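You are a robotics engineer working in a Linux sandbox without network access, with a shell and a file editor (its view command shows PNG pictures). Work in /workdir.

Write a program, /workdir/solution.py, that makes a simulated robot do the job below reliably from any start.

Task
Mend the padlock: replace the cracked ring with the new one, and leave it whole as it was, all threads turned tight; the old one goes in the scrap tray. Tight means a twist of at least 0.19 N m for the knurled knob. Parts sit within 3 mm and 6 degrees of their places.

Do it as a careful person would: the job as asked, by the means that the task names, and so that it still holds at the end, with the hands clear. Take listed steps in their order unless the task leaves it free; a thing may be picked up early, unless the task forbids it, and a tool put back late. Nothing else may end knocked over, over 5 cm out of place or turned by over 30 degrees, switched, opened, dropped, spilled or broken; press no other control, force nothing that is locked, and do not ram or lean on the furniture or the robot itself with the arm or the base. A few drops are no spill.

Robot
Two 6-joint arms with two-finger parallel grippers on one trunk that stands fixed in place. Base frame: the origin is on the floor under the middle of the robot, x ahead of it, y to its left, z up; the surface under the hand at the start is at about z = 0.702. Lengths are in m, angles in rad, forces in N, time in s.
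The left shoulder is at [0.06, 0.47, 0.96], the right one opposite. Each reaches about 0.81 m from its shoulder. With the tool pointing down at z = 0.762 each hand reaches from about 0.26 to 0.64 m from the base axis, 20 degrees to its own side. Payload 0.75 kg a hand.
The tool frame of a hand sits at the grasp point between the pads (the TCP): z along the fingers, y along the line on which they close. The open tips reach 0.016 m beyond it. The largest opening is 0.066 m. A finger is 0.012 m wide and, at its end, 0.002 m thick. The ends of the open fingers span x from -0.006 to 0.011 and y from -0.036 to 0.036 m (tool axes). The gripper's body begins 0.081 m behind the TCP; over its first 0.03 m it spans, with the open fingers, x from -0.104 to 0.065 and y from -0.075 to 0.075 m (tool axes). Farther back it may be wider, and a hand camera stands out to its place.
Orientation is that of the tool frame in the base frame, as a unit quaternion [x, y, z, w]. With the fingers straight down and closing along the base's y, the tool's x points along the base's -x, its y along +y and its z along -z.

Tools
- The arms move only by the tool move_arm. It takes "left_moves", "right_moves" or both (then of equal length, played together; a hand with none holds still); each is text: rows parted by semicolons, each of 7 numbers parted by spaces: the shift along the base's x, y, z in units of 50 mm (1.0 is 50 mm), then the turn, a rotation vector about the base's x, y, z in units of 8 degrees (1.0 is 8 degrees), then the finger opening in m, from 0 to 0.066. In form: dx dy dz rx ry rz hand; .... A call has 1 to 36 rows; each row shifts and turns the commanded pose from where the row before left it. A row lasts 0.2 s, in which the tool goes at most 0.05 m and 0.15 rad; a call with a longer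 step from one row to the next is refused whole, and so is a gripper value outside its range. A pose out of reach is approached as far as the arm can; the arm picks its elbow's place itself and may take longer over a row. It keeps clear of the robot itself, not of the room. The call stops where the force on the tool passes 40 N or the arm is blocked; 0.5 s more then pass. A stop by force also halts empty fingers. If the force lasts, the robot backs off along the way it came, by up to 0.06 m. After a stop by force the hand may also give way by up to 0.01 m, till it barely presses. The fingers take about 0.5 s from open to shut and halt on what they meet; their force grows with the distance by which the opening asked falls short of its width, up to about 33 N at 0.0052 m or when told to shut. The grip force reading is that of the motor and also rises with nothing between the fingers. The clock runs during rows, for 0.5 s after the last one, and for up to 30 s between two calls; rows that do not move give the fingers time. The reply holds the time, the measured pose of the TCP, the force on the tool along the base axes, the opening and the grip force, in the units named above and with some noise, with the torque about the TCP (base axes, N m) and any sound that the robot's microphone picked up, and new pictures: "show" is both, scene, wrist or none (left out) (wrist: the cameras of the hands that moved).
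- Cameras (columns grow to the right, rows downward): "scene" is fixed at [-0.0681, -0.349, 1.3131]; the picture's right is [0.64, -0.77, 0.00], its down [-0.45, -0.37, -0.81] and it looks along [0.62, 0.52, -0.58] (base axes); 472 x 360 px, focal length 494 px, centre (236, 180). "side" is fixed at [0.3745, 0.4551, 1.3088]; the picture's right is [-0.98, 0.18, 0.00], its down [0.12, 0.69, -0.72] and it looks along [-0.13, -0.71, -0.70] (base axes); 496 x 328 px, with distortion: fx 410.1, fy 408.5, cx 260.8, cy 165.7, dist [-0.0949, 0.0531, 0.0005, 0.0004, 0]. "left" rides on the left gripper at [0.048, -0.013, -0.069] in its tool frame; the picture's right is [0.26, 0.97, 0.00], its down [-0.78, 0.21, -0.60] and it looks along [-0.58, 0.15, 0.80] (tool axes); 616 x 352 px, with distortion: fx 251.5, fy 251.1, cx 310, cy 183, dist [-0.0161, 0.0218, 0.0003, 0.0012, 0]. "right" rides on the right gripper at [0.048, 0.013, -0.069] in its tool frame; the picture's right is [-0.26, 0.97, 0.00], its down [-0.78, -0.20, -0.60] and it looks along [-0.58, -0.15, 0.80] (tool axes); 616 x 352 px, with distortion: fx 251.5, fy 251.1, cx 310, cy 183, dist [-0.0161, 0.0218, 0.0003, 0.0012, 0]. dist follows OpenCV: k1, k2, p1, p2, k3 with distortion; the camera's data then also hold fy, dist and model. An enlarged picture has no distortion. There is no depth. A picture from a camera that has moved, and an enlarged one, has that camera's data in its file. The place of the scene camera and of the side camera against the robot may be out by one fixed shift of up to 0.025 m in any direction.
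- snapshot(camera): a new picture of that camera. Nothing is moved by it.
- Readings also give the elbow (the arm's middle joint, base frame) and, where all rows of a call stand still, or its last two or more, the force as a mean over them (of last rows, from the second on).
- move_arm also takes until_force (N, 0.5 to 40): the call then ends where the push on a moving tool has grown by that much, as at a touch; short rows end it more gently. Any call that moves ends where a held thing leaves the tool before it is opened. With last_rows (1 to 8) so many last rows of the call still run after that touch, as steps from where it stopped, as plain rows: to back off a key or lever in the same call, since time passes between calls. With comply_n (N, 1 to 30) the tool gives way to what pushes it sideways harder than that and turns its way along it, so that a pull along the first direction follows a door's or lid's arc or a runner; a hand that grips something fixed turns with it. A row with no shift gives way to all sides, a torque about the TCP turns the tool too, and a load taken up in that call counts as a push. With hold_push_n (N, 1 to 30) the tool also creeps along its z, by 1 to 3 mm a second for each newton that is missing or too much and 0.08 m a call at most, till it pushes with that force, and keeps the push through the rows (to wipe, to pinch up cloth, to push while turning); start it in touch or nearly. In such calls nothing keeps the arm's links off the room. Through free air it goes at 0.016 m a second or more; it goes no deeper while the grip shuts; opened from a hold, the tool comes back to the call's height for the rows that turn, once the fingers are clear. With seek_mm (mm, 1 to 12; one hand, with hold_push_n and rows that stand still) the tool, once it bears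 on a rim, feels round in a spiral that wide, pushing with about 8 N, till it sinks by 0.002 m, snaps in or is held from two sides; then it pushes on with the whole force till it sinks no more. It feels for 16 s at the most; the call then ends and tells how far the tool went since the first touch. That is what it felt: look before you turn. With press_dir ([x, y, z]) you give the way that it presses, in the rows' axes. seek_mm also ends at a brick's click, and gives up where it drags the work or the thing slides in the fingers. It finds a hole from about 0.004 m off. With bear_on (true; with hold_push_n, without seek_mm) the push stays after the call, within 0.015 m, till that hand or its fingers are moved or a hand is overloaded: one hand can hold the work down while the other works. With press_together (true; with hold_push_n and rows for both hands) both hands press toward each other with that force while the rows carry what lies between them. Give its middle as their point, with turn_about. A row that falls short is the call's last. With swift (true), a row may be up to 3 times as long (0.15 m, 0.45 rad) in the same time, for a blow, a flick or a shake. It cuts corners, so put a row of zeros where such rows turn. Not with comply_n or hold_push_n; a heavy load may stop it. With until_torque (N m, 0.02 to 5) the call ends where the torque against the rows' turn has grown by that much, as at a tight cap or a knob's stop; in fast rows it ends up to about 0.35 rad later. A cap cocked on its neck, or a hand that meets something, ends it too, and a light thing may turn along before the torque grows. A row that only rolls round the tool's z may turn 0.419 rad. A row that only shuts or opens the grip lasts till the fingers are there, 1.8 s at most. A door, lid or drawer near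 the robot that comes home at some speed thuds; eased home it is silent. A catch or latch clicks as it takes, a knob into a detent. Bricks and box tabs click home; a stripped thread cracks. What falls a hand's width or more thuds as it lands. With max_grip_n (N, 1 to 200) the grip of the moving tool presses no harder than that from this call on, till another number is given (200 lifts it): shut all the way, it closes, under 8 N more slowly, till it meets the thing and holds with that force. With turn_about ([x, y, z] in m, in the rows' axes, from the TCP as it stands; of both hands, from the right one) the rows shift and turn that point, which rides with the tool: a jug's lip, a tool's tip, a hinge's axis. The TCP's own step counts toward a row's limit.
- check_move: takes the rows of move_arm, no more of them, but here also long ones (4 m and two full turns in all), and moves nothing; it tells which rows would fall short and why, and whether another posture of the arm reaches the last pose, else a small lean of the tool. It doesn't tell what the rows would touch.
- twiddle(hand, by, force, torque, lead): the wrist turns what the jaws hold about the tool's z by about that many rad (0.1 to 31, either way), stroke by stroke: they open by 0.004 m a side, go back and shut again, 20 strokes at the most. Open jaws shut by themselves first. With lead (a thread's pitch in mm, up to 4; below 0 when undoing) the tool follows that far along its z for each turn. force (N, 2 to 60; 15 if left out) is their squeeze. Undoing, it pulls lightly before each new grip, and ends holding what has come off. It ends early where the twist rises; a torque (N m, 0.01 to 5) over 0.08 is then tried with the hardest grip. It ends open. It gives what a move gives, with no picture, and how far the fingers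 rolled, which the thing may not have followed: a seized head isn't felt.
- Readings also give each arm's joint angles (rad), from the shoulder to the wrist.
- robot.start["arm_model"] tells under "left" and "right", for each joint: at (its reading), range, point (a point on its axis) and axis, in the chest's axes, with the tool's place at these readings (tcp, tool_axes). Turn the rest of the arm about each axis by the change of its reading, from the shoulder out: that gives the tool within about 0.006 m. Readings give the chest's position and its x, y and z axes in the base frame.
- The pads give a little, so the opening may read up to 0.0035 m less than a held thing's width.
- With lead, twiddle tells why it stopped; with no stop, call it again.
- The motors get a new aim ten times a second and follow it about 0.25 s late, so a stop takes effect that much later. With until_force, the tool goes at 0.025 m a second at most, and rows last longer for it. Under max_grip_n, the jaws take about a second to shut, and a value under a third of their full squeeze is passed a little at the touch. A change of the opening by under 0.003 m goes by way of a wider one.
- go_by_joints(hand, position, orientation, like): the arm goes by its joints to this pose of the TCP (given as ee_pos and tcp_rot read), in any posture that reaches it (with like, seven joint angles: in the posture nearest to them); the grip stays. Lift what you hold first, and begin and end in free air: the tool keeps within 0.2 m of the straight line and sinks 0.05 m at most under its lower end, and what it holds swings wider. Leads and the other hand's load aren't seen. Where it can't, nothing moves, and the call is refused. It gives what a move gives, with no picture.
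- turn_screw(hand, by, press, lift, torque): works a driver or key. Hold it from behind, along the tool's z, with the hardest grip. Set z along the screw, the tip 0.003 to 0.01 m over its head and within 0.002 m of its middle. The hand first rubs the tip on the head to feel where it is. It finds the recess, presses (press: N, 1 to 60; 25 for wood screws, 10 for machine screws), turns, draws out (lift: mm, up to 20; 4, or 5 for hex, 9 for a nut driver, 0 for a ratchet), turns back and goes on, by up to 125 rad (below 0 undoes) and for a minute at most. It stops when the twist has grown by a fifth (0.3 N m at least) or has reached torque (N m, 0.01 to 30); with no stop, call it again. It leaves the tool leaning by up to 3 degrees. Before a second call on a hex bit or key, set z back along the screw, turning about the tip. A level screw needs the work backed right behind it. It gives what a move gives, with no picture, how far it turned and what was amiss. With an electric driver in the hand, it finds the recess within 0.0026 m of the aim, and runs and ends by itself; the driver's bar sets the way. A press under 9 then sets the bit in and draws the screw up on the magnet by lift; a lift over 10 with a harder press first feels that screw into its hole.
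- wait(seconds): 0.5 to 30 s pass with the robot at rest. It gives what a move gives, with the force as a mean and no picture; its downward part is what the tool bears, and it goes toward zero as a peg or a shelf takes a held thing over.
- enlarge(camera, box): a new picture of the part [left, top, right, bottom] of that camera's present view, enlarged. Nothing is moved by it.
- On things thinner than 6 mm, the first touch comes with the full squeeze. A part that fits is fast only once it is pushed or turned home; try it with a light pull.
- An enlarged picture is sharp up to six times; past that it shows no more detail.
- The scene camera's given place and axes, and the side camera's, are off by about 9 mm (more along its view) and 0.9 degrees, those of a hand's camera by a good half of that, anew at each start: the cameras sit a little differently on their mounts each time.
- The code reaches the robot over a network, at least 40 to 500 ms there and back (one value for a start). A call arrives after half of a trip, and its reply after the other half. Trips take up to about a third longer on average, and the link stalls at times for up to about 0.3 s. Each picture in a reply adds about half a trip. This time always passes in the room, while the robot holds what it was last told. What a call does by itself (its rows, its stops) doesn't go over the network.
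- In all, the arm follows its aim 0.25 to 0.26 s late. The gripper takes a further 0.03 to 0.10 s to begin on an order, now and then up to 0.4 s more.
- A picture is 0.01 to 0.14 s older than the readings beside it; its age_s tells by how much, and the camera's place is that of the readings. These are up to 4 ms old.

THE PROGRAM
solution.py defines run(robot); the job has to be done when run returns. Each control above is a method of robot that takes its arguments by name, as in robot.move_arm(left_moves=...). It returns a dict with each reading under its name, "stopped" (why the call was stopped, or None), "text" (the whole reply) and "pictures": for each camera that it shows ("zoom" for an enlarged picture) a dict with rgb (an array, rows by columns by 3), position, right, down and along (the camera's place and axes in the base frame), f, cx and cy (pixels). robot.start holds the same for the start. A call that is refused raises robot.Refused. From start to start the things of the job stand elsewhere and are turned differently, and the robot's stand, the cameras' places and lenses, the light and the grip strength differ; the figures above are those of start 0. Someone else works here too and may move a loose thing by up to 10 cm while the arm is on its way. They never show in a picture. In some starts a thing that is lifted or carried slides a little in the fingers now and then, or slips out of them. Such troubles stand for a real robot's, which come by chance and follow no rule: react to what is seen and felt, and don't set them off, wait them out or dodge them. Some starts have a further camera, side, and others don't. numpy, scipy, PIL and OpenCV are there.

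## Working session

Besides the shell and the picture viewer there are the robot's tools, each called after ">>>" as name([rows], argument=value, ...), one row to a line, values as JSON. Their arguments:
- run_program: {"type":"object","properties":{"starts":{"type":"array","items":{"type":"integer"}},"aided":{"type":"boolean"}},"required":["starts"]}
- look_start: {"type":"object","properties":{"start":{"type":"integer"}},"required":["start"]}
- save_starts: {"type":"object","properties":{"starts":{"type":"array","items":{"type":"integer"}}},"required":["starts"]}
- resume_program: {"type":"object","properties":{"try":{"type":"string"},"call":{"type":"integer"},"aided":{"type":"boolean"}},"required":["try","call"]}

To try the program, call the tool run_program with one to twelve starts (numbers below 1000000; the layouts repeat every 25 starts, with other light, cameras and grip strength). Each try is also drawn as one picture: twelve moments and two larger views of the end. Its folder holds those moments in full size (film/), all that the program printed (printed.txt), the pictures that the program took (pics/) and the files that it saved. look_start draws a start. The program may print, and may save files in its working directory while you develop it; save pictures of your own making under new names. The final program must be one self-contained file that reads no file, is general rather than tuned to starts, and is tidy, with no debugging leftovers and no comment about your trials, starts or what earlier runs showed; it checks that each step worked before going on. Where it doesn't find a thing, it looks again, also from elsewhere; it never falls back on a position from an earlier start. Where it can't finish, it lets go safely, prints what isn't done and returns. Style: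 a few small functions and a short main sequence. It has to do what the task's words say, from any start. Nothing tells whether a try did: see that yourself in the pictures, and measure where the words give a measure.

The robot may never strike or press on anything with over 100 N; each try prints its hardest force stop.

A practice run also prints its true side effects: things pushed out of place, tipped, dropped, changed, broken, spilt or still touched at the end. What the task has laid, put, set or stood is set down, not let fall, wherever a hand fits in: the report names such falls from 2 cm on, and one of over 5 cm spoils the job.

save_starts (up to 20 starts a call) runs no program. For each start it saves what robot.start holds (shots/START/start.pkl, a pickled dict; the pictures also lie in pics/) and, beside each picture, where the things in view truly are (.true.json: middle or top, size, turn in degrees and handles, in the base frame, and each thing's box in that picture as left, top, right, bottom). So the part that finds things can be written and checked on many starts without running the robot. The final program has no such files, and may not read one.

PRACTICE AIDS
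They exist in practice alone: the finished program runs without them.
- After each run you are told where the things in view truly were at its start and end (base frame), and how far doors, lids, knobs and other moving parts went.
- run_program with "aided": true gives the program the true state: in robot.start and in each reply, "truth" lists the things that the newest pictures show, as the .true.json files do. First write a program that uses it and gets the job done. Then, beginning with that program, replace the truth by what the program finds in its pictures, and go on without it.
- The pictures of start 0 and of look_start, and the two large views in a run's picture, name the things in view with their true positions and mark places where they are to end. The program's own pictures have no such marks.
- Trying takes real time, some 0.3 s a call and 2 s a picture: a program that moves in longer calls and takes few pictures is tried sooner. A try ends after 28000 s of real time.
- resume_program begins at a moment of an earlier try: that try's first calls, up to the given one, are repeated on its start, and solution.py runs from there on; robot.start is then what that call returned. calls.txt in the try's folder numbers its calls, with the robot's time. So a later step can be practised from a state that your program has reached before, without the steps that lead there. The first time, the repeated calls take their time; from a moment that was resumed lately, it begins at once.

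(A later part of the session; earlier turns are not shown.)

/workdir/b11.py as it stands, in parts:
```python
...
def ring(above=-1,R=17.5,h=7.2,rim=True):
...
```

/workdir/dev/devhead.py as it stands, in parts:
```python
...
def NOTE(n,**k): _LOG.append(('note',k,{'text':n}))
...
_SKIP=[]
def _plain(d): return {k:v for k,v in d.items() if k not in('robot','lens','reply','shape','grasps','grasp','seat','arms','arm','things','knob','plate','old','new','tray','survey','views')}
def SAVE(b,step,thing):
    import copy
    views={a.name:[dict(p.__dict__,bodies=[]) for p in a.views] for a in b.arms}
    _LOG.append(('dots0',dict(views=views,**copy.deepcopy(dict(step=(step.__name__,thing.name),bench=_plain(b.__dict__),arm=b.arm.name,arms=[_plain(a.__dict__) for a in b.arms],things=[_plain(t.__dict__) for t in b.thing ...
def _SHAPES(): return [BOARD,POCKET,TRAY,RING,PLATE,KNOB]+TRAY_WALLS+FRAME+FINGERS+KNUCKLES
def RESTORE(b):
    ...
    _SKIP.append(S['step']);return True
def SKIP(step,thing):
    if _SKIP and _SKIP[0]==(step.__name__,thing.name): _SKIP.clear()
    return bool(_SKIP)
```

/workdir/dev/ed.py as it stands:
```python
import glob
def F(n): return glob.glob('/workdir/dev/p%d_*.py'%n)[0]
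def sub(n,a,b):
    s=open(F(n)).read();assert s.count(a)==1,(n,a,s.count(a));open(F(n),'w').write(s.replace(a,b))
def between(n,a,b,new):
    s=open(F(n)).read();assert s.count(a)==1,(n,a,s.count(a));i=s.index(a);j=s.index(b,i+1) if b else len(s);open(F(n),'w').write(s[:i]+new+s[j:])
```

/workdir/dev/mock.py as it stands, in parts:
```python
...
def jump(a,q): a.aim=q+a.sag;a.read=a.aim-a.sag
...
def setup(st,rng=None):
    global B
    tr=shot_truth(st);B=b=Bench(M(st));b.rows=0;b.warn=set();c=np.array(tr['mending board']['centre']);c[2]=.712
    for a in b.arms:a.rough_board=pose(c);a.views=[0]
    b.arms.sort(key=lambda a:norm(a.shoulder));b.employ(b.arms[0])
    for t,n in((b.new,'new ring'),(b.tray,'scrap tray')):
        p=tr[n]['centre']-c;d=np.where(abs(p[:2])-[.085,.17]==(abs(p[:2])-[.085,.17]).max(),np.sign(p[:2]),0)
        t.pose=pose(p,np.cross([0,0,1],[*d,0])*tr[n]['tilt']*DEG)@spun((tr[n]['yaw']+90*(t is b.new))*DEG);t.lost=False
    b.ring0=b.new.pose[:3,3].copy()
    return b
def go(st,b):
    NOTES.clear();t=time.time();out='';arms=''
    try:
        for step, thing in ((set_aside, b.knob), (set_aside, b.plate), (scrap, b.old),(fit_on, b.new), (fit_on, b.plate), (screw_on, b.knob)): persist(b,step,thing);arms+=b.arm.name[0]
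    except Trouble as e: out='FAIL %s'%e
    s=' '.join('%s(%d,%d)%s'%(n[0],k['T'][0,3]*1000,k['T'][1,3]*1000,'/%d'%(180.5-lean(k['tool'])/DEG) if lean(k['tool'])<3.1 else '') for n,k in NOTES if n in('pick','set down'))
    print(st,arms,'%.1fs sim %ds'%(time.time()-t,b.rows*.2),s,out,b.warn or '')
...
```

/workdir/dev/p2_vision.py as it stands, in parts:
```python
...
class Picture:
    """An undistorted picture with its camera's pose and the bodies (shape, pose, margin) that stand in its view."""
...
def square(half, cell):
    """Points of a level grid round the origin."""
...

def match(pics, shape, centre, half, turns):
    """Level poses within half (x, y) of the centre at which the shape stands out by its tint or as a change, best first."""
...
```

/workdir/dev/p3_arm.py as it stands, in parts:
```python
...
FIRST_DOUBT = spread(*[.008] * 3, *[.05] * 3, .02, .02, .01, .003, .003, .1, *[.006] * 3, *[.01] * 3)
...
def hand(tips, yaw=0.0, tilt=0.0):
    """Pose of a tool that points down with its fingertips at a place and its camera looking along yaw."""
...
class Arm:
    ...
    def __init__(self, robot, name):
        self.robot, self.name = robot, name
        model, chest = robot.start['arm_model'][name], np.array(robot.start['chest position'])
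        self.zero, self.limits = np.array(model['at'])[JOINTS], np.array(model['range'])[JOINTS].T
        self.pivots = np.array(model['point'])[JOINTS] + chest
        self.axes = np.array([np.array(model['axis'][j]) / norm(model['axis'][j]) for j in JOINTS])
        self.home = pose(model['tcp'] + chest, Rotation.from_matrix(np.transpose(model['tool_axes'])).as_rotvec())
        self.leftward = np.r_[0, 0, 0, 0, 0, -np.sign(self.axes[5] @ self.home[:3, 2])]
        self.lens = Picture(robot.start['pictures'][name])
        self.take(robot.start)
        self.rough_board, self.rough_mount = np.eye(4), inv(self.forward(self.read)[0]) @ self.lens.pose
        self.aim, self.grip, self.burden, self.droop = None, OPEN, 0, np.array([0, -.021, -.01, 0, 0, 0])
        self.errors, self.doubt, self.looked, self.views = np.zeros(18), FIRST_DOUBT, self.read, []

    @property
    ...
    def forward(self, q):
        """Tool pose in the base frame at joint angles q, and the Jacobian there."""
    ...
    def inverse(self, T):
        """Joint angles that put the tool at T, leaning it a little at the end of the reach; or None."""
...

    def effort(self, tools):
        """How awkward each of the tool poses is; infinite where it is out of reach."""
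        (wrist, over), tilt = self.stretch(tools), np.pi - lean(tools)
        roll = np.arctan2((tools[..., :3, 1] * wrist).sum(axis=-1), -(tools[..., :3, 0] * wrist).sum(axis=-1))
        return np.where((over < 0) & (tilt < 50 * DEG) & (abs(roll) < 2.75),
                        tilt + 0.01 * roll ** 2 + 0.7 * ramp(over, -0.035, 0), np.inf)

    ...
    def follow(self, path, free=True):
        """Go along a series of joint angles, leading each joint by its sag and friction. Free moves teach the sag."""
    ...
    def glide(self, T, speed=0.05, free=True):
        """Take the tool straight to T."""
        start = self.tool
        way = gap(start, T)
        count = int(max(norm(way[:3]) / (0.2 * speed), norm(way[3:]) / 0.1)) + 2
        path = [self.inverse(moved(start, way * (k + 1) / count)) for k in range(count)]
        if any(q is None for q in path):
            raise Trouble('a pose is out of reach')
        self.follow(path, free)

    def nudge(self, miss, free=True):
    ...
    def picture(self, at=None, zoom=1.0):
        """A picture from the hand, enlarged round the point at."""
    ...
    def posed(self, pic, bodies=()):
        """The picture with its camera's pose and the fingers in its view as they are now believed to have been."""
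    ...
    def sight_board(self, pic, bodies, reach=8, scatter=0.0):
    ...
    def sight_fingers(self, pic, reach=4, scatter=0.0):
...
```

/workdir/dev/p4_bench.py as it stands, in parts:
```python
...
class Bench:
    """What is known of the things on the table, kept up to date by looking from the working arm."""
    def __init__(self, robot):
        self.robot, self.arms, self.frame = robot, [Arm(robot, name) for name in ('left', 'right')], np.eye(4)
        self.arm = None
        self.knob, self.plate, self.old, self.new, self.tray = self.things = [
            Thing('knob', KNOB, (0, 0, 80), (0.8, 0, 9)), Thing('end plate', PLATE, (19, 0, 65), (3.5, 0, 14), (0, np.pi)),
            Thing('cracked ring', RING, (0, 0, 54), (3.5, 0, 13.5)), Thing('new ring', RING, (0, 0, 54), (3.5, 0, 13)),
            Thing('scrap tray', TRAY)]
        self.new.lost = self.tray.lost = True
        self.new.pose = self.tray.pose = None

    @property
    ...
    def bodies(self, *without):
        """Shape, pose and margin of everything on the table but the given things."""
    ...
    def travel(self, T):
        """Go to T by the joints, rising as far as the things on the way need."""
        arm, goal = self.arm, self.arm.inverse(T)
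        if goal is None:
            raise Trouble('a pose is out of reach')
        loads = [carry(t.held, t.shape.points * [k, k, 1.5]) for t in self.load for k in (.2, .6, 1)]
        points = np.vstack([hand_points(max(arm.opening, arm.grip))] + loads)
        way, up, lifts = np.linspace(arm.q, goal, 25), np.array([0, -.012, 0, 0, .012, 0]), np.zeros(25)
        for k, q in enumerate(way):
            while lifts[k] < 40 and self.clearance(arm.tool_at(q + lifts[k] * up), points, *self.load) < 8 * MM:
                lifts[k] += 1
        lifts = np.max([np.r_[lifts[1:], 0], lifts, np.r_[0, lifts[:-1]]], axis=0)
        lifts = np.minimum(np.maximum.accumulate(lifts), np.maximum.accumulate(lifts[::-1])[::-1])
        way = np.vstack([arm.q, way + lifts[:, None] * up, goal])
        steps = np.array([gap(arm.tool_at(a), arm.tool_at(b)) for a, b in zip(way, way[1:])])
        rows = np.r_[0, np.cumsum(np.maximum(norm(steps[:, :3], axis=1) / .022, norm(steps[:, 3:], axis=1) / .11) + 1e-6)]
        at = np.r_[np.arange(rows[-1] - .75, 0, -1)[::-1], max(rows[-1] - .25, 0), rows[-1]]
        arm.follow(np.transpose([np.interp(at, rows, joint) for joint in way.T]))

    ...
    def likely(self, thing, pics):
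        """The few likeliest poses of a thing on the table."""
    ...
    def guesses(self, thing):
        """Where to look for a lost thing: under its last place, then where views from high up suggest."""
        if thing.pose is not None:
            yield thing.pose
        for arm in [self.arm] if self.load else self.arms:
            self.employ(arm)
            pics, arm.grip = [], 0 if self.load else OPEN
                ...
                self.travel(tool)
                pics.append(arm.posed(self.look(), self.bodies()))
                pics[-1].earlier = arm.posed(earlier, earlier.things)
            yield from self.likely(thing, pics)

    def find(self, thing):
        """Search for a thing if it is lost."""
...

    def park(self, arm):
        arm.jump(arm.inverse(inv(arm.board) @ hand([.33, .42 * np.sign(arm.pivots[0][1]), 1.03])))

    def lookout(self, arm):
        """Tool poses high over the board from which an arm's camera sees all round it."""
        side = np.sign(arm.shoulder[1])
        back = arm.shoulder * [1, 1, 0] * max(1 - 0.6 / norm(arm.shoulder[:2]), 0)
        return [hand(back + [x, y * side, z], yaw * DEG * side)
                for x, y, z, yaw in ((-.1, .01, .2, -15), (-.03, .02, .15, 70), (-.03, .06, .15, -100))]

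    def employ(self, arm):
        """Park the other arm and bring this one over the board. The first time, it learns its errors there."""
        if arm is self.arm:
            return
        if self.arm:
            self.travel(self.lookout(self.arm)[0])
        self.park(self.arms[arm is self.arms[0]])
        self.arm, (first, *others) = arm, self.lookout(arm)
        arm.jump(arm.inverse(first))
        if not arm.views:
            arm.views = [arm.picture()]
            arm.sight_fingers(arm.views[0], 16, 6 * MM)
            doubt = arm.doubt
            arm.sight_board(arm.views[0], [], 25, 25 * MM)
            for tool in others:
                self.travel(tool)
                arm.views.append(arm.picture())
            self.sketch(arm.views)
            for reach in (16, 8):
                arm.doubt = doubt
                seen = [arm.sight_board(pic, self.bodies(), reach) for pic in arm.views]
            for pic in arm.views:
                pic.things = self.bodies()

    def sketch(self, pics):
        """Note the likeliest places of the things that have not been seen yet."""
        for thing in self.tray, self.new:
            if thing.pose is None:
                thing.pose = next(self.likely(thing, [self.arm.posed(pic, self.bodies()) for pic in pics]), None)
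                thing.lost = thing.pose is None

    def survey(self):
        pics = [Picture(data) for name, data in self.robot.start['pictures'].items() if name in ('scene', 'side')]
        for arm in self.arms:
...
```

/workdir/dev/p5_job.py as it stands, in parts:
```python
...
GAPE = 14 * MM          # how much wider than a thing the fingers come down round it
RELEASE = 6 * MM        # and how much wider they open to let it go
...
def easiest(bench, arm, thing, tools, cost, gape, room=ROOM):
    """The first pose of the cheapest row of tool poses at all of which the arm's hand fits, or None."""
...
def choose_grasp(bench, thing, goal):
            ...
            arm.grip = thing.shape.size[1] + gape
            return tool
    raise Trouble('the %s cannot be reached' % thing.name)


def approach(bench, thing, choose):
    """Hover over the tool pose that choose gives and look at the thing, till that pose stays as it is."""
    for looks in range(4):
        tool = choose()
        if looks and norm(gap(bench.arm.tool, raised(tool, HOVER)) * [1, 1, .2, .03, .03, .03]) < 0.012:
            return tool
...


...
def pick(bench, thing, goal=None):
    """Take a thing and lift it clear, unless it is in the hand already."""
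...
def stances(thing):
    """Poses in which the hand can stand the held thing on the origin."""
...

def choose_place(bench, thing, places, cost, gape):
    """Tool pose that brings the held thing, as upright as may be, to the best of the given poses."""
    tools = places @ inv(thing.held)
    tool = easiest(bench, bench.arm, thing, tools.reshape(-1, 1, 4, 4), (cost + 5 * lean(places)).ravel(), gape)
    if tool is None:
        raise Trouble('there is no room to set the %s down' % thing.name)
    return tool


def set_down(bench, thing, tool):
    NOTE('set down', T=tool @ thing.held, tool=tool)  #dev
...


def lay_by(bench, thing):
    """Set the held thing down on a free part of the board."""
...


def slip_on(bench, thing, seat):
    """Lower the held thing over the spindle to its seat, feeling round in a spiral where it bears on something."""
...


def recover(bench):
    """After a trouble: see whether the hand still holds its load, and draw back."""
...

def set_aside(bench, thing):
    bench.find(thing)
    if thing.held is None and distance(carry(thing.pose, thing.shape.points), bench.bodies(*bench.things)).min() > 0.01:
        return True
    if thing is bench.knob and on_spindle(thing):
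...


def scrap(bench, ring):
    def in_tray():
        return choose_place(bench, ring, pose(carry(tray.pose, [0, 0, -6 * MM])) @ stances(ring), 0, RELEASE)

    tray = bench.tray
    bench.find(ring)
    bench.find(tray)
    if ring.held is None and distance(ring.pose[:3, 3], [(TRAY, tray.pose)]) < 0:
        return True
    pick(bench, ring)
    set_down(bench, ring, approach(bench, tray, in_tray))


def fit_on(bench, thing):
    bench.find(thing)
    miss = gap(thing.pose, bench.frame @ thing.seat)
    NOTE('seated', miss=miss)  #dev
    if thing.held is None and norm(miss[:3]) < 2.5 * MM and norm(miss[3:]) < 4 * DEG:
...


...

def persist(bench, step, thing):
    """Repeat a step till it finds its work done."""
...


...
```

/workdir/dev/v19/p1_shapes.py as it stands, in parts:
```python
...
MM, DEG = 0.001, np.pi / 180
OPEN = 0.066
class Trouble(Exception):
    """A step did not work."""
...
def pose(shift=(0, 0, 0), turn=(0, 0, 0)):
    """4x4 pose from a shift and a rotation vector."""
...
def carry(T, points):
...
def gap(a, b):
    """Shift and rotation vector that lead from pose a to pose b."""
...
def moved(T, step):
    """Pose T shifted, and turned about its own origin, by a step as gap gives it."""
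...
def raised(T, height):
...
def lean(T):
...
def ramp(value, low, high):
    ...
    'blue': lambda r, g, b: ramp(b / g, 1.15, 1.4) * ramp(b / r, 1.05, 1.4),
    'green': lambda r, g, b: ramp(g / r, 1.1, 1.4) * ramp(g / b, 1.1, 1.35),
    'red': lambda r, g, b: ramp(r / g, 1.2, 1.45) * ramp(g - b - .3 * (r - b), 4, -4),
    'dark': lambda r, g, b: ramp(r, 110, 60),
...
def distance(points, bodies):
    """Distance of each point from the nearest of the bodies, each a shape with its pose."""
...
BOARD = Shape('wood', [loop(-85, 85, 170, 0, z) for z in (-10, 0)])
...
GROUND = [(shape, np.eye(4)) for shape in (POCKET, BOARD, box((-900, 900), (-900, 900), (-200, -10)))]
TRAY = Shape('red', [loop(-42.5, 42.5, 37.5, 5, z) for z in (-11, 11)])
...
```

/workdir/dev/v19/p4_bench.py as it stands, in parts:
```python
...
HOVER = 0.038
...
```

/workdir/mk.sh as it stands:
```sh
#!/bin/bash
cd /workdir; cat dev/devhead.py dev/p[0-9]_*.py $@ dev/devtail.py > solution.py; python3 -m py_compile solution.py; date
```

```bash
cd /workdir && export OMP_NUM_THREADS=1 OPENBLAS_NUM_THREADS=1 && cp -r dev/p*_*.py /tmp/ && cat > /tmp/e.py <<'E'
exec(open('dev/ed.py').read())
sub(1,"""    'green': lambda r, g, b: ramp(g / r, 1.1, 1.4) * ramp(g / b, 1.1, 1.35),
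""","")
sub(3,"""        self.rough_board, self.rough_mount = np.eye(4), inv(self.forward(self.read)[0]) @ self.lens.pose
        self.aim, self.grip, self.burden, self.droop = None, OPEN, 0, np.array([0, -.021, -.01, 0, 0, 0])
        self.errors, self.doubt, self.looked, self.views = np.zeros(18), FIRST_DOUBT, self.read, []
""","""        self.rough_mount = inv(self.forward(self.read)[0]) @ self.lens.pose
        self.aim, self.grip, self.burden, self.droop = None, OPEN, 0, np.array([0, -.021, -.01, 0, 0, 0])
        self.assume(np.eye(4))

    def assume(self, board):
        \"\"\"Start learning afresh from a rough pose of the board in the base frame.\"\"\"
        self.rough_board, self.errors, self.doubt, self.looked = board, np.zeros(18), FIRST_DOUBT, self.read
        self.views, self.viewed = [], []
""")
sub(3,'''    def effort(self, tools):''','''    def reach(self, T):
        q = self.inverse(T)
        if q is None:
            raise Trouble('a pose is out of reach')
        return q

    def effort(self, tools):''')
sub(3,'''        path = [self.inverse(moved(start, way * (k + 1) / count)) for k in range(count)]
        if any(q is None for q in path):
            raise Trouble('a pose is out of reach')
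        self.follow(path, free)
''','''        self.follow([self.reach(moved(start, way * (k + 1) / count)) for k in range(count)], free)
''')
sub(4,'''        arm, goal = self.arm, self.arm.inverse(T)
        if goal is None:
            raise Trouble('a pose is out of reach')
''','''        arm, goal = self.arm, self.arm.reach(T)
''')
sub(4,"arm.posed(earlier, earlier.things)","arm.posed(earlier, arm.viewed)")
sub(4,'''        self.new.lost = self.tray.lost = True
        self.new.pose = self.tray.pose = None
''','')
between(4,"    def park(self, arm):",None,'''    def lookout(self, arm):
        """Tool poses high over the board from which an arm's camera sees all round it."""
        side = np.sign(arm.shoulder[1])
        back = arm.shoulder * [1, 1, 0] * max(1 - 0.6 / norm(arm.shoulder[:2]), 0)
        return [hand(back + [x, y * side, z], yaw * DEG * side)
                for x, y, z, yaw in ((-.1, .01, .2, -15), (-.03, .02, .15, 70), (-.03, .06, .15, -100))]

    def retire(self):
        """Take both hands well clear of the table."""
        if self.arm:
            self.travel(self.lookout(self.arm)[0])
        for arm in self.arms:
            arm.jump(arm.reach(inv(arm.board) @ hand([.33, .42 * np.sign(arm.pivots[0][1]), 1.03])))
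        self.arm = None

    def employ(self, arm):
        """Bring this arm over the board, with the other out of the way."""
        if arm is not self.arm:
            self.retire()
            arm.jump(arm.reach(self.lookout(arm)[0]))
            self.arm = arm
        if not arm.views:
            self.calibrate(arm)

    def calibrate(self, arm):
        """Learn an arm's errors from views of its fingers and of the board; the views are kept to show later changes."""
        views, doubt = [], None
        for tool in self.lookout(arm):
            self.travel(tool)
            views.append(arm.picture())
            if doubt is None:
                arm.sight_fingers(views[0], 16, 6 * MM)
                doubt = arm.doubt
                arm.sight_board(views[0], [], 25, 25 * MM)
        for reach in (16, 8):
            self.sketch(views)
            arm.doubt = doubt
            seen = [arm.sight_board(pic, self.bodies(), reach) for pic in views]
        NOTE('calibrated', seen=seen)  #dev
        if not any(seen):
            raise Trouble('the %s hand does not see the board' % arm.name)
        arm.views, arm.viewed = views, self.bodies()

    def sketch(self, pics):
        """Note the likeliest places of tray and new ring, unless an arm has looked the board over already."""
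        for thing in () if any(arm.views for arm in self.arms) else (self.tray, self.new):
            thing.pose = next(self.likely(thing, [self.arm.posed(pic, self.bodies(thing)) for pic in pics]), None)
            thing.lost = thing.pose is None

    def survey(self):
        """Find the board from all cameras, then the tray and the new ring from the nearer hand."""
        if self.arm:
            self.retire()
        pics = [Picture(self.robot.snapshot(camera=name)['pictures'][name])
                for name in ('scene', 'side') if name in self.robot.start['pictures']]
        for arm in self.arms:
            arm.assume(np.eye(4))
            pics.append(arm.picture())
        board = next(match(pics, BOARD, [.45, 0, .712], (.35, .35), np.arange(-90, 90, 6) * DEG), None)
        if board is None:
            self.retire()
            raise Trouble('the board is not to be seen')
        for arm in self.arms:
            arm.assume(board)
        self.arms.sort(key=lambda arm: norm(arm.shoulder))
        self.employ(self.arms[0])
        for thing in self.tray, self.new:
            thing.lost = True
            self.find(thing)
        return True
''')
sub(5,'''            return tool
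    raise Trouble('the %s cannot be reached' % thing.name)''','''            return tool
    thing.lost = True
    raise Trouble('the %s cannot be reached' % thing.name)''')
between(5,"def choose_place(","def set_down(",'''def choose_place(bench, thing, places, cost, gape):
    """Tool pose that brings the held thing, as upright as may be, to the best of the given poses; or None."""
    tools = places @ inv(thing.held)
    return easiest(bench, bench.arm, thing, tools.reshape(-1, 1, 4, 4), (cost + 5 * lean(places)).ravel(), gape)


''')
between(5,"def lay_by(","def slip_on(",'''def lay_by(bench, thing, bound_for=(0, 0, 0)):
    """Set the held thing down on a free part of the board, within reach of the arm nearest to where it is bound."""
    cell, grid = 5 * MM, square(0.2, 5 * MM)
    taken = bench.bodies(thing) + GROUND[:1] + [(TRAY, bench.tray.pose)] * (not bench.tray.lost)
    room = np.minimum(distance(grid + [0, 0, cell], taken), (BOARD.size / 2 - abs(grid))[..., :2].min(axis=-1) + cell)
    room -= thing.shape.size[1] / 2
    spots = grid[::2, ::2][room[::2, ::2] > 8 * MM]
    places = np.array([pose(spot) for spot in spots])[:, None] @ stances(thing)
    ends = [places[..., :2, 3] + places[..., :2, 0] * side * np.diff(thing.shape.size[:2]) / 2 for side in (1, -1)]
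    room = np.min([room[tuple(np.moveaxis(np.rint(end / cell).astype(int) + len(grid) // 2, -1, 0))] for end in ends], axis=0)
    shoulder = min((arm.shoulder for arm in bench.arms), key=lambda point: norm(point - bound_for))
    remote = norm(spots, axis=1) + ramp(norm((spots - shoulder)[:, :2], axis=1), 0.55, 0.7)
    cost = np.where(room > 8 * MM, 0.5 * ramp(room, 0.025, 0) + remote[:, None], np.inf)
    tool = choose_place(bench, thing, places, cost, GAPE + RELEASE)
    if tool is None:
        raise Trouble('there is no room to set the %s down' % thing.name)
    bench.travel(raised(tool, HOVER))
    set_down(bench, thing, tool)


''')
between(5,"def scrap(","def fit_on(",'''def scrap(bench, ring):
    def in_tray():
        return choose_place(bench, ring, pose(carry(tray.pose, [0, 0, -6 * MM])) @ stances(ring), 0, RELEASE)

    tray = bench.tray
    bench.find(ring)
    bench.find(tray)
    if ring.held is None and distance(ring.pose[:3, 3], [(TRAY, tray.pose)]) < 0:
        return True
    pick(bench, ring, None if on_padlock(bench, ring) else pose(gap(ring.pose, tray.pose)[:3]) @ ring.pose)
    tool = approach(bench, tray, in_tray)
    if tool is None:
        return lay_by(bench, ring, tray.pose[:3, 3])
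    set_down(bench, ring, tool)


''')
sub(5,'''    """Hover over the tool pose that choose gives and look at the thing, till that pose stays as it is."""
    for looks in range(4):
        tool = choose()
        if looks and norm(''','''    """Hover over the tool pose that choose gives, if any, and look at the thing, till that pose stays as it is."""
    for looks in range(4):
        tool = choose()
        if tool is None or looks and norm(''')
sub(5,'''def set_aside(bench, thing):
    bench.find(thing)
    if thing.held is None and distance(carry(thing.pose, thing.shape.points), bench.bodies(*bench.things)).min() > 0.01:
''','''def on_padlock(bench, thing):
    return distance(carry(thing.pose, thing.shape.points), bench.bodies(*bench.things)).min() < 0.01


def set_aside(bench, thing):
    bench.find(thing)
    if thing.held is None and not on_padlock(bench, thing):
''')
between(5,"def persist(",None,'''def withdraw(bench):
    for thing in bench.load:
        lay_by(bench, thing)
    bench.retire()
    return True


def persist(bench, step, *things):
    """Repeat a step till it finds its work done; gives whether it did."""
    troubled = False
    for _ in range(10):
        NOTE('STEP', step=step.__name__, thing=' '.join(t.name for t in things)); SAVE(bench, step, things)  #dev
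        try:
            if troubled and bench.arm:
                recover(bench)
            troubled = False
            if step(bench, *things):
                return True
        except (Trouble, bench.robot.Refused) as trouble:
            print('Trouble: %s' % trouble)
            NOTE('TROUBLE', why=str(trouble))  #dev
            troubled = True
    return False


def run(robot):
    bench = Bench(robot)
    RESTORE(bench)  #dev
    job = [('find the parts', Bench.survey),
           ('take off the knob', set_aside, bench.knob),
           ('take off the end plate', set_aside, bench.plate),
           ('scrap the cracked ring', scrap, bench.old),
           ('fit the new ring', fit_on, bench.new),
           ('put the end plate back', fit_on, bench.plate),
           ('screw the knob tight', screw_on, bench.knob)]
    while SKIP(job[0][1], job[0][2:]): job.pop(0)  #dev
    while job and persist(bench, *job[0][1:]):
        job.pop(0)
    persist(bench, withdraw)
    print('Not done: ' + ', '.join(words for words, *_ in job) if job else 'The padlock is mended.')
''')
s=open('dev/devhead.py').read()
s=s.replace("def SAVE(b,step,thing):","def SAVE(b,step,things):").replace("step=(step.__name__,thing.name),bench","step=(step.__name__,[t.name for t in things]),bench").replace("arm=b.arm.name,","arm=b.arm and b.arm.name,")
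s=s.replace("def SKIP(step,thing):\n    if _SKIP and _SKIP[0]==(step.__name__,thing.name)","def SKIP(step,things):\n    if _SKIP and _SKIP[0]==(step.__name__,[t.name for t in things])")
s=s.replace("'survey','views')","'survey','views','viewed')")
s=s.replace("_LOG.append(('dots0',dict(views=views,","_LOG.append(('dots0',dict(views=views,viewed={a.name:[(_SHAPES().index(s),T,m) for s,T,m in a.viewed] for a in b.arms},")
s=s.replace("    for a in b.arms:\n        for d in","    for a in b.arms:\n        a.viewed=[(_SHAPES()[i],T,m) for i,T,m in S['viewed'][a.name]]\n        for d in")
open('dev/devhead.py','w').write(s)
s=open('dev/mock.py').read()
s=s.replace(": persist(b,step,thing);arms+=b.arm.name[0]",":\n            if not persist(b,step,thing): raise Trouble(thing.name)\n            arms+=b.arm.name[0]\n        persist(b,withdraw)")
open('dev/mock.py','w').write(s)
E
python3 /tmp/e.py && ./mk.sh && (python3 dev/mock.py 0 1 2 3 4 5 6 7 8 9 10 11 12 > /tmp/m1 & python3 dev/mock.py 13 14 15 16 17 18 19 20 21 22 23 24 > /tmp/m2; wait; cat /tmp/m1 /tmp/m2)
```

```text
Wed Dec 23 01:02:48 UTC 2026
0 rrrrrr 7.9s sim 444s s(0,-80) p(19,0) s(-40,-120) p(0,0) s(-17,103)/15 p(-60,12) p(-39,-119) p(0,-79)  
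1 lllrll 8.6s sim 453s s(0,80) p(19,0)/10 s(20,130)/10 p(0,0)/10 s(-106,63)/10 p(-65,-62)/5 p(20,129)/5 p(0,79)  
2 llllll 8.4s sim 444s s(10,-80) p(19,0) s(0,130) p(0,0) s(-83,-17) p(-6,71) p(0,129) p(10,-80)  
3 llllll 8.1s sim 443s s(0,80) p(19,0) s(-20,130) p(0,0) s(0,-115)/5 p(69,114) p(-19,129) p(0,79)  
4 llllll 9.2s sim 453s s(0,80) p(19,0) s(-40,120) p(0,0) s(-94,-10) p(56,138) p(-39,119) p(0,79)  
5 llllll 8.0s sim 447s s(0,80) p(19,0) s(40,120) p(0,0) s(0,-114) p(-39,148) p(40,119) p(0,79)  
6 llllll 8.2s sim 440s s(30,130) p(19,0)/15 s(40,80)/15 p(0,0)/10 s(-55,79)/10 p(-98,226) p(40,79)/10 p(30,129)  
7 llllll 10.0s sim 449s s(0,80) p(19,0) s(20,130) p(0,0) s(0,-114) p(-123,-50) p(20,129) p(0,79)  
8 rrrrrr 10.7s sim 471s s(-50,-130) p(19,0)/10 s(-40,80)/10 p(0,0)/5 s(21,-96)/5 p(-66,133)/30 s(-60,-70)/30 p(-59,-70)/5 p(-39,80)/15 p(-49,-129)  
9 llllll 8.1s sim 449s s(-10,80) p(19,0) s(-30,130) p(0,0) s(0,-115)/15 p(46,82) p(-29,129) p(-9,79)  
10 llllll 8.1s sim 440s s(0,80) p(19,0) s(40,120) p(0,0) s(-92,149) p(-64,-35) p(40,119) p(0,79)  
11 lll 18.0s sim 424s s(10,70) p(19,0)/10 s(-40,-80)/10 p(0,0)/5 s(-8,133)/5 p(98,-41)/38 s(40,-80)/45 p(40,-79)/20 s(40,-100)/20 p(40,-99)/20 s(40,-100)/20 p(40,-99)/20 s(40,-100)/20 p(40,-99)/20 s(40,-100)/20 p(40,-99)/20 s(40,-100)/20 p(40,-99)/20 s(40,-100)/20 p(40,-99)/20 s(39,-100)/20 p(40,-99)/20 s(40,-100)/20 p(40,-99)/20 s(40,-100)/20 FAIL new ring 
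12 llllll 7.8s sim 444s s(0,80) p(19,0) s(20,130) p(0,0) s(0,-115)/5 p(-50,166) p(20,129) p(0,79)  
13 llllll 7.7s sim 455s s(0,80) p(19,0) s(-50,110) p(0,0) s(0,-114)/20 p(9,164) p(-49,109) p(0,79)  
14 llllll 8.0s sim 444s s(0,80) p(19,0) s(20,130) p(0,0) s(18,-90) p(-79,116) p(20,129) p(0,79)  
15 llllll 9.0s sim 449s s(0,80) p(19,0) s(20,130) p(0,0) s(0,-115)/5 p(-71,61) p(20,129) p(0,79)  
16 llllll 7.9s sim 442s s(10,80) p(19,0) s(30,130) p(0,0) s(-90,-24) p(-44,112) p(30,129) p(10,79)  
17 llllll 8.5s sim 439s s(0,80) p(19,0) s(-30,130) p(0,0) s(-101,5) p(47,157) p(-29,129) p(0,79)  
18 rrrlrr 10.7s sim 461s s(-60,-20) p(19,0)/15 s(-50,80)/15 p(0,0)/10 s(0,-115)/10 p(12,124)/25 p(-49,80)/20 p(-59,-19)  
19 llllll 8.6s sim 448s s(0,80) p(19,0) s(20,130) p(0,0) s(1,-87) p(-93,99)/25 p(20,129) p(0,79)  
20 llllll 7.9s sim 454s s(0,80) p(19,0)/15 s(-50,110)/15 p(0,0)/10 s(0,-115)/30 p(7,176)/34 p(-49,109)/5 p(0,79)  
21 llllll 7.9s sim 438s s(0,80) p(19,0)/15 s(20,130)/15 p(0,0)/10 s(0,-115)/30 p(-91,62)/34 p(20,129)/5 p(0,79)  
22 llllll 8.8s sim 444s s(0,80) p(19,0)/10 s(-30,130)/10 p(0,0)/10 s(-101,24)/10 p(47,112)/10 p(-29,129)/5 p(0,79)  
23 llllll 7.6s sim 440s s(20,80) p(19,0)/10 s(40,130)/10 p(0,0)/10 s(-60,133)/10 p(98,50)/19 p(40,129)/5 p(20,79)  
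24 llllll 7.1s sim 441s s(0,80) p(19,0) s(20,130) p(0,0) s(55,-84)/10 p(-130,81) p(20,129) p(0,79)  
```

```bash
cd /workdir && export OMP_NUM_THREADS=1 OPENBLAS_NUM_THREADS=1 && cat > /tmp/e.py <<'E'
exec(open('dev/ed.py').read())
sub(5,"[room[::2, ::2] > 8 * MM]","[room[::2, ::2] > 6 * MM]")
sub(5,"np.where(room > 8 * MM,","np.where(room > 6 * MM,")
E
python3 /tmp/e.py && ./mk.sh && (python3 dev/mock.py 0 1 6 8 11 > /tmp/m1 & python3 dev/mock.py 18 20 21 22 23 > /tmp/m2; wait; cat /tmp/m1 /tmp/m2)
```

```text
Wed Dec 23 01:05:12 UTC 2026
0 rrrrrr 8.5s sim 444s s(0,-80) p(19,0) s(-40,-120) p(0,0) s(-17,103)/15 p(-60,12) p(-39,-119) p(0,-79)  
1 lllrll 8.6s sim 453s s(0,80) p(19,0)/10 s(20,130)/10 p(0,0)/10 s(-106,63)/10 p(-65,-62)/5 p(20,129)/5 p(0,79)  
6 llllll 7.4s sim 440s s(30,130) p(19,0)/15 s(30,80)/15 p(0,0)/10 s(-55,79)/10 p(-98,226) p(30,79)/10 p(30,129)  
8 rrrrrr 9.6s sim 485s s(-50,-130) p(19,0)/10 s(-60,-50)/5 p(0,0)/5 s(21,-96)/5 p(-66,133)/30 s(-60,20)/30 p(-59,20) p(-59,-49)/15 p(-49,-129)  
11 llllll 10.6s sim 485s s(10,70) p(19,0)/10 s(-49,-70)/10 p(0,0)/5 s(-8,133)/5 p(98,-41)/38 s(-60,10)/45 p(-60,9) p(-49,-70)/15 p(10,69)  
18 rrrlrr 9.8s sim 460s s(-60,-20) p(19,0)/15 s(-50,70)/15 p(0,0)/10 s(0,-115)/10 p(12,124)/25 p(-49,70)/15 p(-59,-19)  
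20 llllll 8.3s sim 454s s(0,80) p(19,0)/15 s(-50,110)/15 p(0,0)/10 s(0,-115)/30 p(7,176)/34 p(-49,109)/5 p(0,79)  
21 llllll 7.8s sim 438s s(0,80) p(19,0)/15 s(20,130)/15 p(0,0)/10 s(0,-115)/30 p(-91,62)/34 p(20,129)/5 p(0,79)  
22 llllll 7.6s sim 444s s(0,80) p(19,0)/10 s(-30,130)/10 p(0,0)/10 s(-101,24)/10 p(47,112)/10 p(-29,129)/5 p(0,79)  
23 llllll 8.6s sim 440s s(20,80) p(19,0)/10 s(40,130)/10 p(0,0)/10 s(-60,133)/10 p(98,50)/19 p(40,129)/5 p(20,79)  
```

>>> run_program(starts=[8,23,18,22,6,11,19,3], aided=true)

```text
start 8: the program ran to its end; ended at 1121 s after 551 calls; force stops 0; side effects: pl body tipped; pl body was pushed out of place; picture: runs/022_start8/film.png
truly, at the start (base frame, m): letter ring middle [0.475, -0.05, 0.73], turned -90.0 degrees; letter ring middle [0.475, -0.05, 0.742], turned -90.0 degrees; letter ring middle [0.475, -0.05, 0.754], turned -90.0 degrees; new ring middle [0.409, 0.083, 0.718], turned 92.0 degrees; end plate middle [0.494, -0.05, 0.777], turned -90.0 degrees; knurled knob middle [0.475, -0.05, 0.792], turned -90.0 degrees; cracked ring middle [0.475, -0.05, 0.766], turned -90.0 degrees; scrap top [0.496, -0.147, 0.716], turned -54.0 degrees; scrap tray middle [0.496, -0.147, 0.723], turned -54.0 degrees; padlock frame middle [0.494, -0.05, 0.751], turned -90.0 degrees; mending board middle [0.475, -0.05, 0.711], turned -90.0 degrees
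truly, at the end (base frame, m): letter ring middle [0.459, -0.065, 0.739], turned 4.0 degrees; letter ring middle [0.453, -0.076, 0.738], turned -11.0 degrees; letter ring middle [0.447, -0.087, 0.738], turned -13.0 degrees; new ring middle [0.442, -0.098, 0.736], turned -8.0 degrees; end plate middle [0.45, -0.118, 0.742], turned -45.0 degrees; knurled knob middle [0.427, -0.125, 0.734], turned 152.0 degrees; cracked ring middle [0.503, -0.165, 0.722], turned -83.0 degrees; scrap top [0.502, -0.167, 0.716], turned -51.0 degrees; spanner middle [0.39, 0.65, 0.706], turned -10.0 degrees
Trouble: the knob is not where it should be
Trouble: the knob is not to be found
Trouble: the knob is not where it should be
Trouble: the knob is not to be found
Trouble: the knob is not to be found
Trouble: the knob is not where it should be
Trouble: the knob is not where it should be
Trouble: the knob is not where it should be
Trouble: the knob is not where it should be
Not done: screw the knob tight

start 23: the program ran to its end; ended at 1190 s after 571 calls; force stops 0; side effects: none; picture: runs/022_start23/film.png
truly, at the start (base frame, m): letter ring middle [0.425, 0.0, 0.73], turned -90.0 degrees; letter ring middle [0.425, 0.0, 0.742], turned -90.0 degrees; letter ring middle [0.425, 0.0, 0.754], turned -90.0 degrees; new ring middle [0.523, 0.05, 0.713], turned -119.0 degrees; end plate middle [0.444, 0.0, 0.777], turned -90.0 degrees; knurled knob middle [0.425, 0.0, 0.792], turned -90.0 degrees; cracked ring middle [0.425, 0.0, 0.766], turned -90.0 degrees; scrap top [0.365, 0.133, 0.716], turned -2.0 degrees; scrap tray middle [0.365, 0.133, 0.723], turned -2.0 degrees; padlock frame middle [0.444, 0.0, 0.751], turned -90.0 degrees; mending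 board middle [0.425, 0.0, 0.711], turned -90.0 degrees; steel tray middle [0.61, 0.475, 0.716], turned -88.0 degrees; striped rag middle [0.82, 0.12, 0.956], its own corners [[0.787, 0.302, 0.942], [0.748, -0.006, 0.942], [0.916, 0.007, 0.942], [0.934, 0.194, 0.942]], 60% lying open; cable lock middle [0.864, 0.274, 0.951], turned -98.0 degrees
truly, at the end (base frame, m): letter ring middle [0.426, 0.0, 0.73], turned -90.0 degrees; letter ring middle [0.426, 0.0, 0.742], turned -90.0 degrees; letter ring middle [0.426, 0.0, 0.754], turned -90.0 degrees; new ring middle [0.521, 0.04, 0.714], turned -124.0 degrees; end plate middle [0.444, 0.0, 0.777], turned -92.0 degrees; knurled knob middle [0.364, -0.01, 0.723], turned -64.0 degrees; cracked ring middle [0.426, 0.0, 0.766], turned -90.0 degrees; scrap top [0.365, 0.133, 0.716], turned -2.0 degrees; scrap tray middle [0.365, 0.133, 0.723], turned -2.0 degrees; steel tray middle [0.61, 0.475, 0.716], turned -88.0 degrees; spanner middle [0.34, 0.7, 0.706], turned -10.0 degrees
Trouble: stopped in row 4 (right hand): the held thing left the tool; the commanded pose is now the measured one
Trouble: the end plate is not to be found
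Trouble: the end plate is not to be found
Trouble: the cracked ring is not where it should be
Trouble: the fingers did not meet the cracked ring squarely
Trouble: the cracked ring is not where it should be
Trouble: the cracked ring cannot be reached
Trouble: the cracked ring is not where it should be
Trouble: the cracked ring is not where it should be
Trouble: the cracked ring is not where it should be
Trouble: the cracked ring is not where it should be
Trouble: the cracked ring is not where it should be
Trouble: the cracked ring is not to be found
Not done: scrap the cracked ring, fit the new ring, put the end plate back, screw the knob tight

start 18: the program ran to its end; ended at 802 s after 473 calls; force stops 0; side effects: none; picture: runs/022_start18/film.png
truly, at the start (base frame, m): letter ring middle [0.475, -0.05, 0.73], turned -90.0 degrees; letter ring middle [0.475, -0.05, 0.742], turned -90.0 degrees; letter ring middle [0.475, -0.05, 0.754], turned -90.0 degrees; new ring middle [0.487, 0.074, 0.718], turned 23.0 degrees; end plate middle [0.494, -0.05, 0.777], turned -90.0 degrees; knurled knob middle [0.475, -0.05, 0.792], turned -90.0 degrees; cracked ring middle [0.475, -0.05, 0.766], turned -90.0 degrees; scrap top [0.475, -0.165, 0.716], turned -90.0 degrees; padlock frame middle [0.494, -0.05, 0.751], turned -90.0 degrees; mending board middle [0.475, -0.05, 0.711], turned -90.0 degrees; scrap tray middle [0.475, -0.165, 0.723], turned -90.0 degrees; large screwdriver middle [0.841, -0.185, 0.955], turned 96.0 degrees
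truly, at the end (base frame, m): letter ring middle [0.474, -0.05, 0.73], turned -90.0 degrees; letter ring middle [0.474, -0.05, 0.742], turned -90.0 degrees; letter ring middle [0.474, -0.05, 0.754], turned -90.0 degrees; new ring middle [0.474, -0.05, 0.766], turned -92.0 degrees; end plate middle [0.493, -0.05, 0.777], turned -91.0 degrees; knurled knob middle [0.415, -0.061, 0.725], turned -69.0 degrees; cracked ring middle [0.476, -0.167, 0.722], turned 146.0 degrees; scrap top [0.475, -0.166, 0.716], turned -90.0 degrees; spanner middle [0.39, 0.65, 0.706], turned -10.0 degrees; scrap tray middle [0.475, -0.166, 0.723], turned -90.0 degrees
Trouble: the fingers did not meet the knob squarely
Trouble: stopped in row 28 (right hand): the held thing left the tool; the commanded pose is now the measured one
Trouble: the knob is not to be found
Trouble: the knob is not where it should be
Trouble: the knob is not where it should be
Trouble: the knob is not where it should be
Trouble: the knob is not where it should be
Not done: screw the knob tight

start 22: the program ran to its end; ended at 612 s after 419 calls; force stops 0; side effects: none; picture: runs/022_start22/film.png
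truly, at the start (base frame, m): letter ring middle [0.425, 0.0, 0.73], turned -90.0 degrees; letter ring middle [0.425, 0.0, 0.742], turned -90.0 degrees; letter ring middle [0.425, 0.0, 0.754], turned -90.0 degrees; new ring middle [0.473, 0.112, 0.718], turned -63.0 degrees; end plate middle [0.444, 0.0, 0.777], turned -90.0 degrees; knurled knob middle [0.425, 0.0, 0.792], turned -90.0 degrees; cracked ring middle [0.425, 0.0, 0.766], turned -90.0 degrees; scrap top [0.324, 0.024, 0.714], turned -62.0 degrees; padlock frame middle [0.444, 0.0, 0.751], turned -90.0 degrees; mending board middle [0.425, 0.0, 0.711], turned -90.0 degrees; scrap tray middle [0.323, 0.024, 0.721], turned -62.0 degrees
truly, at the end (base frame, m): letter ring middle [0.424, -0.002, 0.73], turned -90.0 degrees; letter ring middle [0.424, -0.002, 0.742], turned -90.0 degrees; letter ring middle [0.424, -0.002, 0.754], turned -90.0 degrees; new ring middle [0.425, -0.002, 0.766], turned -90.0 degrees; end plate middle [0.444, -0.002, 0.777], turned -90.0 degrees; knurled knob middle [0.484, -0.105, 0.723], turned 19.0 degrees; cracked ring middle [0.323, 0.023, 0.72], turned -96.0 degrees; scrap top [0.324, 0.021, 0.714], turned -63.0 degrees; spanner middle [0.34, 0.7, 0.706], turned -10.0 degrees; steel tray middle [0.61, 0.475, 0.716], turned -88.0 degrees
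Trouble: the new ring does not go over the spindle
Trouble: the knob is not where it should be
Trouble: the fingers did not meet the knob squarely
Trouble: the fingers did not meet the knob squarely
Trouble: the fingers did not meet the knob squarely
Trouble: the fingers did not meet the knob squarely
Trouble: the knob is not where it should be
Trouble: the fingers did not meet the knob squarely
Trouble: the fingers did not meet the knob squarely
Trouble: the fingers did not meet the knob squarely
Trouble: the knob is not where it should be
Not done: screw the knob tight

start 6: the program ran to its end; ended at 1738 s after 748 calls; force stops 0; side effects: pl body tipped; pl body was pushed out of place; picture: runs/022_start6/film.png
truly, at the start (base frame, m): letter ring middle [0.525, 0.1, 0.73], turned -90.0 degrees; letter ring middle [0.525, 0.1, 0.742], turned -90.0 degrees; letter ring middle [0.525, 0.1, 0.754], turned -90.0 degrees; new ring middle [0.427, 0.326, 0.708], turned -7.0 degrees; end plate middle [0.544, 0.1, 0.777], turned -90.0 degrees; knurled knob middle [0.525, 0.1, 0.792], turned -90.0 degrees; cracked ring middle [0.525, 0.1, 0.766], turned -90.0 degrees; scrap top [0.47, 0.18, 0.716], turned 90.0 degrees; scrap tray middle [0.47, 0.18, 0.723], turned 90.0 degrees; padlock frame middle [0.544, 0.1, 0.751], turned -90.0 degrees; mending board middle [0.525, 0.1, 0.711], turned -90.0 degrees
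truly, at the end (base frame, m): letter ring middle [0.5, 0.175, 0.729], turned -39.0 degrees; letter ring middle [0.509, 0.184, 0.729], turned -43.0 degrees; letter ring middle [0.517, 0.193, 0.729], turned -43.0 degrees; new ring middle [0.512, 0.088, 0.718], turned -92.0 degrees; end plate middle [0.549, 0.198, 0.73], turned -122.0 degrees; knurled knob middle [0.547, 0.224, 0.729], turned 136.0 degrees; cracked ring middle [0.525, 0.201, 0.729], turned -43.0 degrees; scrap top [0.437, 0.169, 0.716], turned 91.0 degrees; scrap tray middle [0.437, 0.169, 0.723], turned 91.0 degrees; padlock frame middle [0.529, 0.178, 0.73], turned 48.0 degrees
Trouble: the knob is not where it should be
Trouble: the end plate is not where it should be
Trouble: the cracked ring is not where it should be
Trouble: the scrap tray is not where it should be
Trouble: the new ring is not where it should be
Trouble: the new ring is not where it should be
Trouble: the new ring is not to be found
Trouble: the new ring is not to be found
Trouble: the new ring is not where it should be
Trouble: the new ring is not to be found
Trouble: the new ring is not to be found
Trouble: the new ring is not to be found
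Trouble: the new ring is not to be found
Trouble: the new ring is not to be found
Not done: fit the new ring, put the end plate back, screw the knob tight

start 11: the program ran to its end; ended at 1142 s after 679 calls; force stops 0; side effects: none; picture: runs/022_start11/film.png
truly, at the start (base frame, m): letter ring middle [0.475, 0.05, 0.73], turned -90.0 degrees; letter ring middle [0.475, 0.05, 0.742], turned -90.0 degrees; letter ring middle [0.475, 0.05, 0.754], turned -90.0 degrees; new ring middle [0.574, 0.009, 0.713], turned 26.0 degrees; end plate middle [0.494, 0.05, 0.777], turned -90.0 degrees; knurled knob middle [0.475, 0.05, 0.792], turned -90.0 degrees; cracked ring middle [0.475, 0.05, 0.766], turned -90.0 degrees; scrap top [0.466, 0.183, 0.716], turned -167.0 degrees; scrap tray middle [0.466, 0.183, 0.723], turned -167.0 degrees; padlock frame middle [0.494, 0.05, 0.751], turned -90.0 degrees; mending board middle [0.475, 0.05, 0.711], turned -90.0 degrees; steel tray middle [0.66, 0.525, 0.716], turned -88.0 degrees
truly, at the end (base frame, m): letter ring middle [0.474, 0.051, 0.73], turned -90.0 degrees; letter ring middle [0.474, 0.051, 0.742], turned -90.0 degrees; letter ring middle [0.474, 0.05, 0.754], turned -90.0 degrees; new ring middle [0.574, 0.009, 0.713], turned 25.0 degrees; end plate middle [0.424, -0.021, 0.716], turned -121.0 degrees; knurled knob middle [0.484, 0.119, 0.723], turned -51.0 degrees; cracked ring middle [0.415, 0.079, 0.718], turned -39.0 degrees; scrap top [0.464, 0.184, 0.716], turned -167.0 degrees; scrap tray middle [0.464, 0.184, 0.723], turned -167.0 degrees
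Trouble: the new ring is not to be found
Trouble: the new ring is not where it should be
Trouble: the new ring is not where it should be
Trouble: the new ring is not where it should be
Trouble: the fingers did not meet the new ring squarely
Trouble: the new ring is not where it should be
Trouble: the new ring is not where it should be
Trouble: the new ring does not go over the spindle
Trouble: the new ring does not go over the spindle
Trouble: the new ring does not go over the spindle
Trouble: the new ring is not where it should be
Trouble: something is under the new ring
Trouble: something is under the new ring
Trouble: something is under the new ring
Trouble: something is under the new ring
Not done: fit the new ring, put the end plate back, screw the knob tight

start 19: the program ran to its end; ended at 563 s after 372 calls; force stops 0; side effects: none; picture: runs/022_start19/film.png
truly, at the start (base frame, m): letter ring middle [0.425, 0.1, 0.73], turned -90.0 degrees; letter ring middle [0.425, 0.1, 0.742], turned -90.0 degrees; letter ring middle [0.425, 0.1, 0.754], turned -90.0 degrees; new ring middle [0.331, 0.199, 0.714], turned 129.0 degrees; end plate middle [0.444, 0.1, 0.777], turned -90.0 degrees; knurled knob middle [0.425, 0.1, 0.792], turned -90.0 degrees; cracked ring middle [0.425, 0.1, 0.766], turned -90.0 degrees; scrap top [0.426, 0.013, 0.716], turned 91.0 degrees; scrap tray middle [0.426, 0.013, 0.723], turned 91.0 degrees; padlock frame middle [0.444, 0.1, 0.751], turned -90.0 degrees; mending board middle [0.425, 0.1, 0.711], turned -90.0 degrees; large screwdriver middle [0.791, -0.035, 0.955], turned 96.0 degrees
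truly, at the end (base frame, m): letter ring middle [0.425, 0.101, 0.73], turned -91.0 degrees; letter ring middle [0.425, 0.101, 0.742], turned -91.0 degrees; letter ring middle [0.425, 0.101, 0.754], turned -91.0 degrees; new ring middle [0.425, 0.101, 0.766], turned -91.0 degrees; end plate middle [0.444, 0.1, 0.777], turned -92.0 degrees; knurled knob middle [0.425, 0.101, 0.792], turned 127.0 degrees; cracked ring middle [0.426, 0.014, 0.722], turned -26.0 degrees; scrap top [0.426, 0.013, 0.716], turned 91.0 degrees
The padlock is mended.

start 3: the program ran to its end; ended at 658 s after 481 calls; force stops 0; side effects: none; picture: runs/022_start3/film.png
truly, at the start (base frame, m): letter ring middle [0.425, 0.1, 0.73], turned -90.0 degrees; letter ring middle [0.425, 0.1, 0.742], turned -90.0 degrees; letter ring middle [0.425, 0.1, 0.754], turned -90.0 degrees; new ring middle [0.494, 0.215, 0.718], turned 10.0 degrees; end plate middle [0.444, 0.1, 0.777], turned -90.0 degrees; knurled knob middle [0.425, 0.1, 0.792], turned -90.0 degrees; cracked ring middle [0.425, 0.1, 0.766], turned -90.0 degrees; scrap top [0.425, -0.015, 0.716], turned -90.0 degrees; scrap tray middle [0.425, -0.015, 0.723], turned -90.0 degrees; padlock frame middle [0.444, 0.1, 0.751], turned -90.0 degrees; mending board middle [0.425, 0.1, 0.711], turned -90.0 degrees; striped rag middle [0.82, 0.22, 0.956], its own corners [[0.787, 0.402, 0.942], [0.748, 0.094, 0.942], [0.916, 0.107, 0.942], [0.934, 0.294, 0.942]], 60% lying open; cable lock middle [0.864, 0.374, 0.951], turned -98.0 degrees; steel tray middle [0.61, 0.575, 0.716], turned -88.0 degrees; short screwdriver middle [0.815, 0.096, 0.951], turned 78.0 degrees
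truly, at the end (base frame, m): letter ring middle [0.424, 0.102, 0.73], turned -92.0 degrees; letter ring middle [0.424, 0.102, 0.742], turned -92.0 degrees; letter ring middle [0.424, 0.102, 0.754], turned -92.0 degrees; new ring middle [0.424, 0.102, 0.766], turned -92.0 degrees; end plate middle [0.443, 0.102, 0.777], turned -92.0 degrees; knurled knob middle [0.424, 0.102, 0.792], turned 177.0 degrees; cracked ring middle [0.423, -0.01, 0.722], turned 4.0 degrees; scrap top [0.422, -0.012, 0.716], turned -91.0 degrees
Trouble: stopped in row 7 (left hand): the held thing left the tool; the commanded pose is now the measured one
Trouble: the end plate does not go over the spindle
Trouble: the end plate does not go over the spindle
Trouble: stopped in row 2 (left hand): the held thing left the tool; the commanded pose is now the measured one
The padlock is mended.
```

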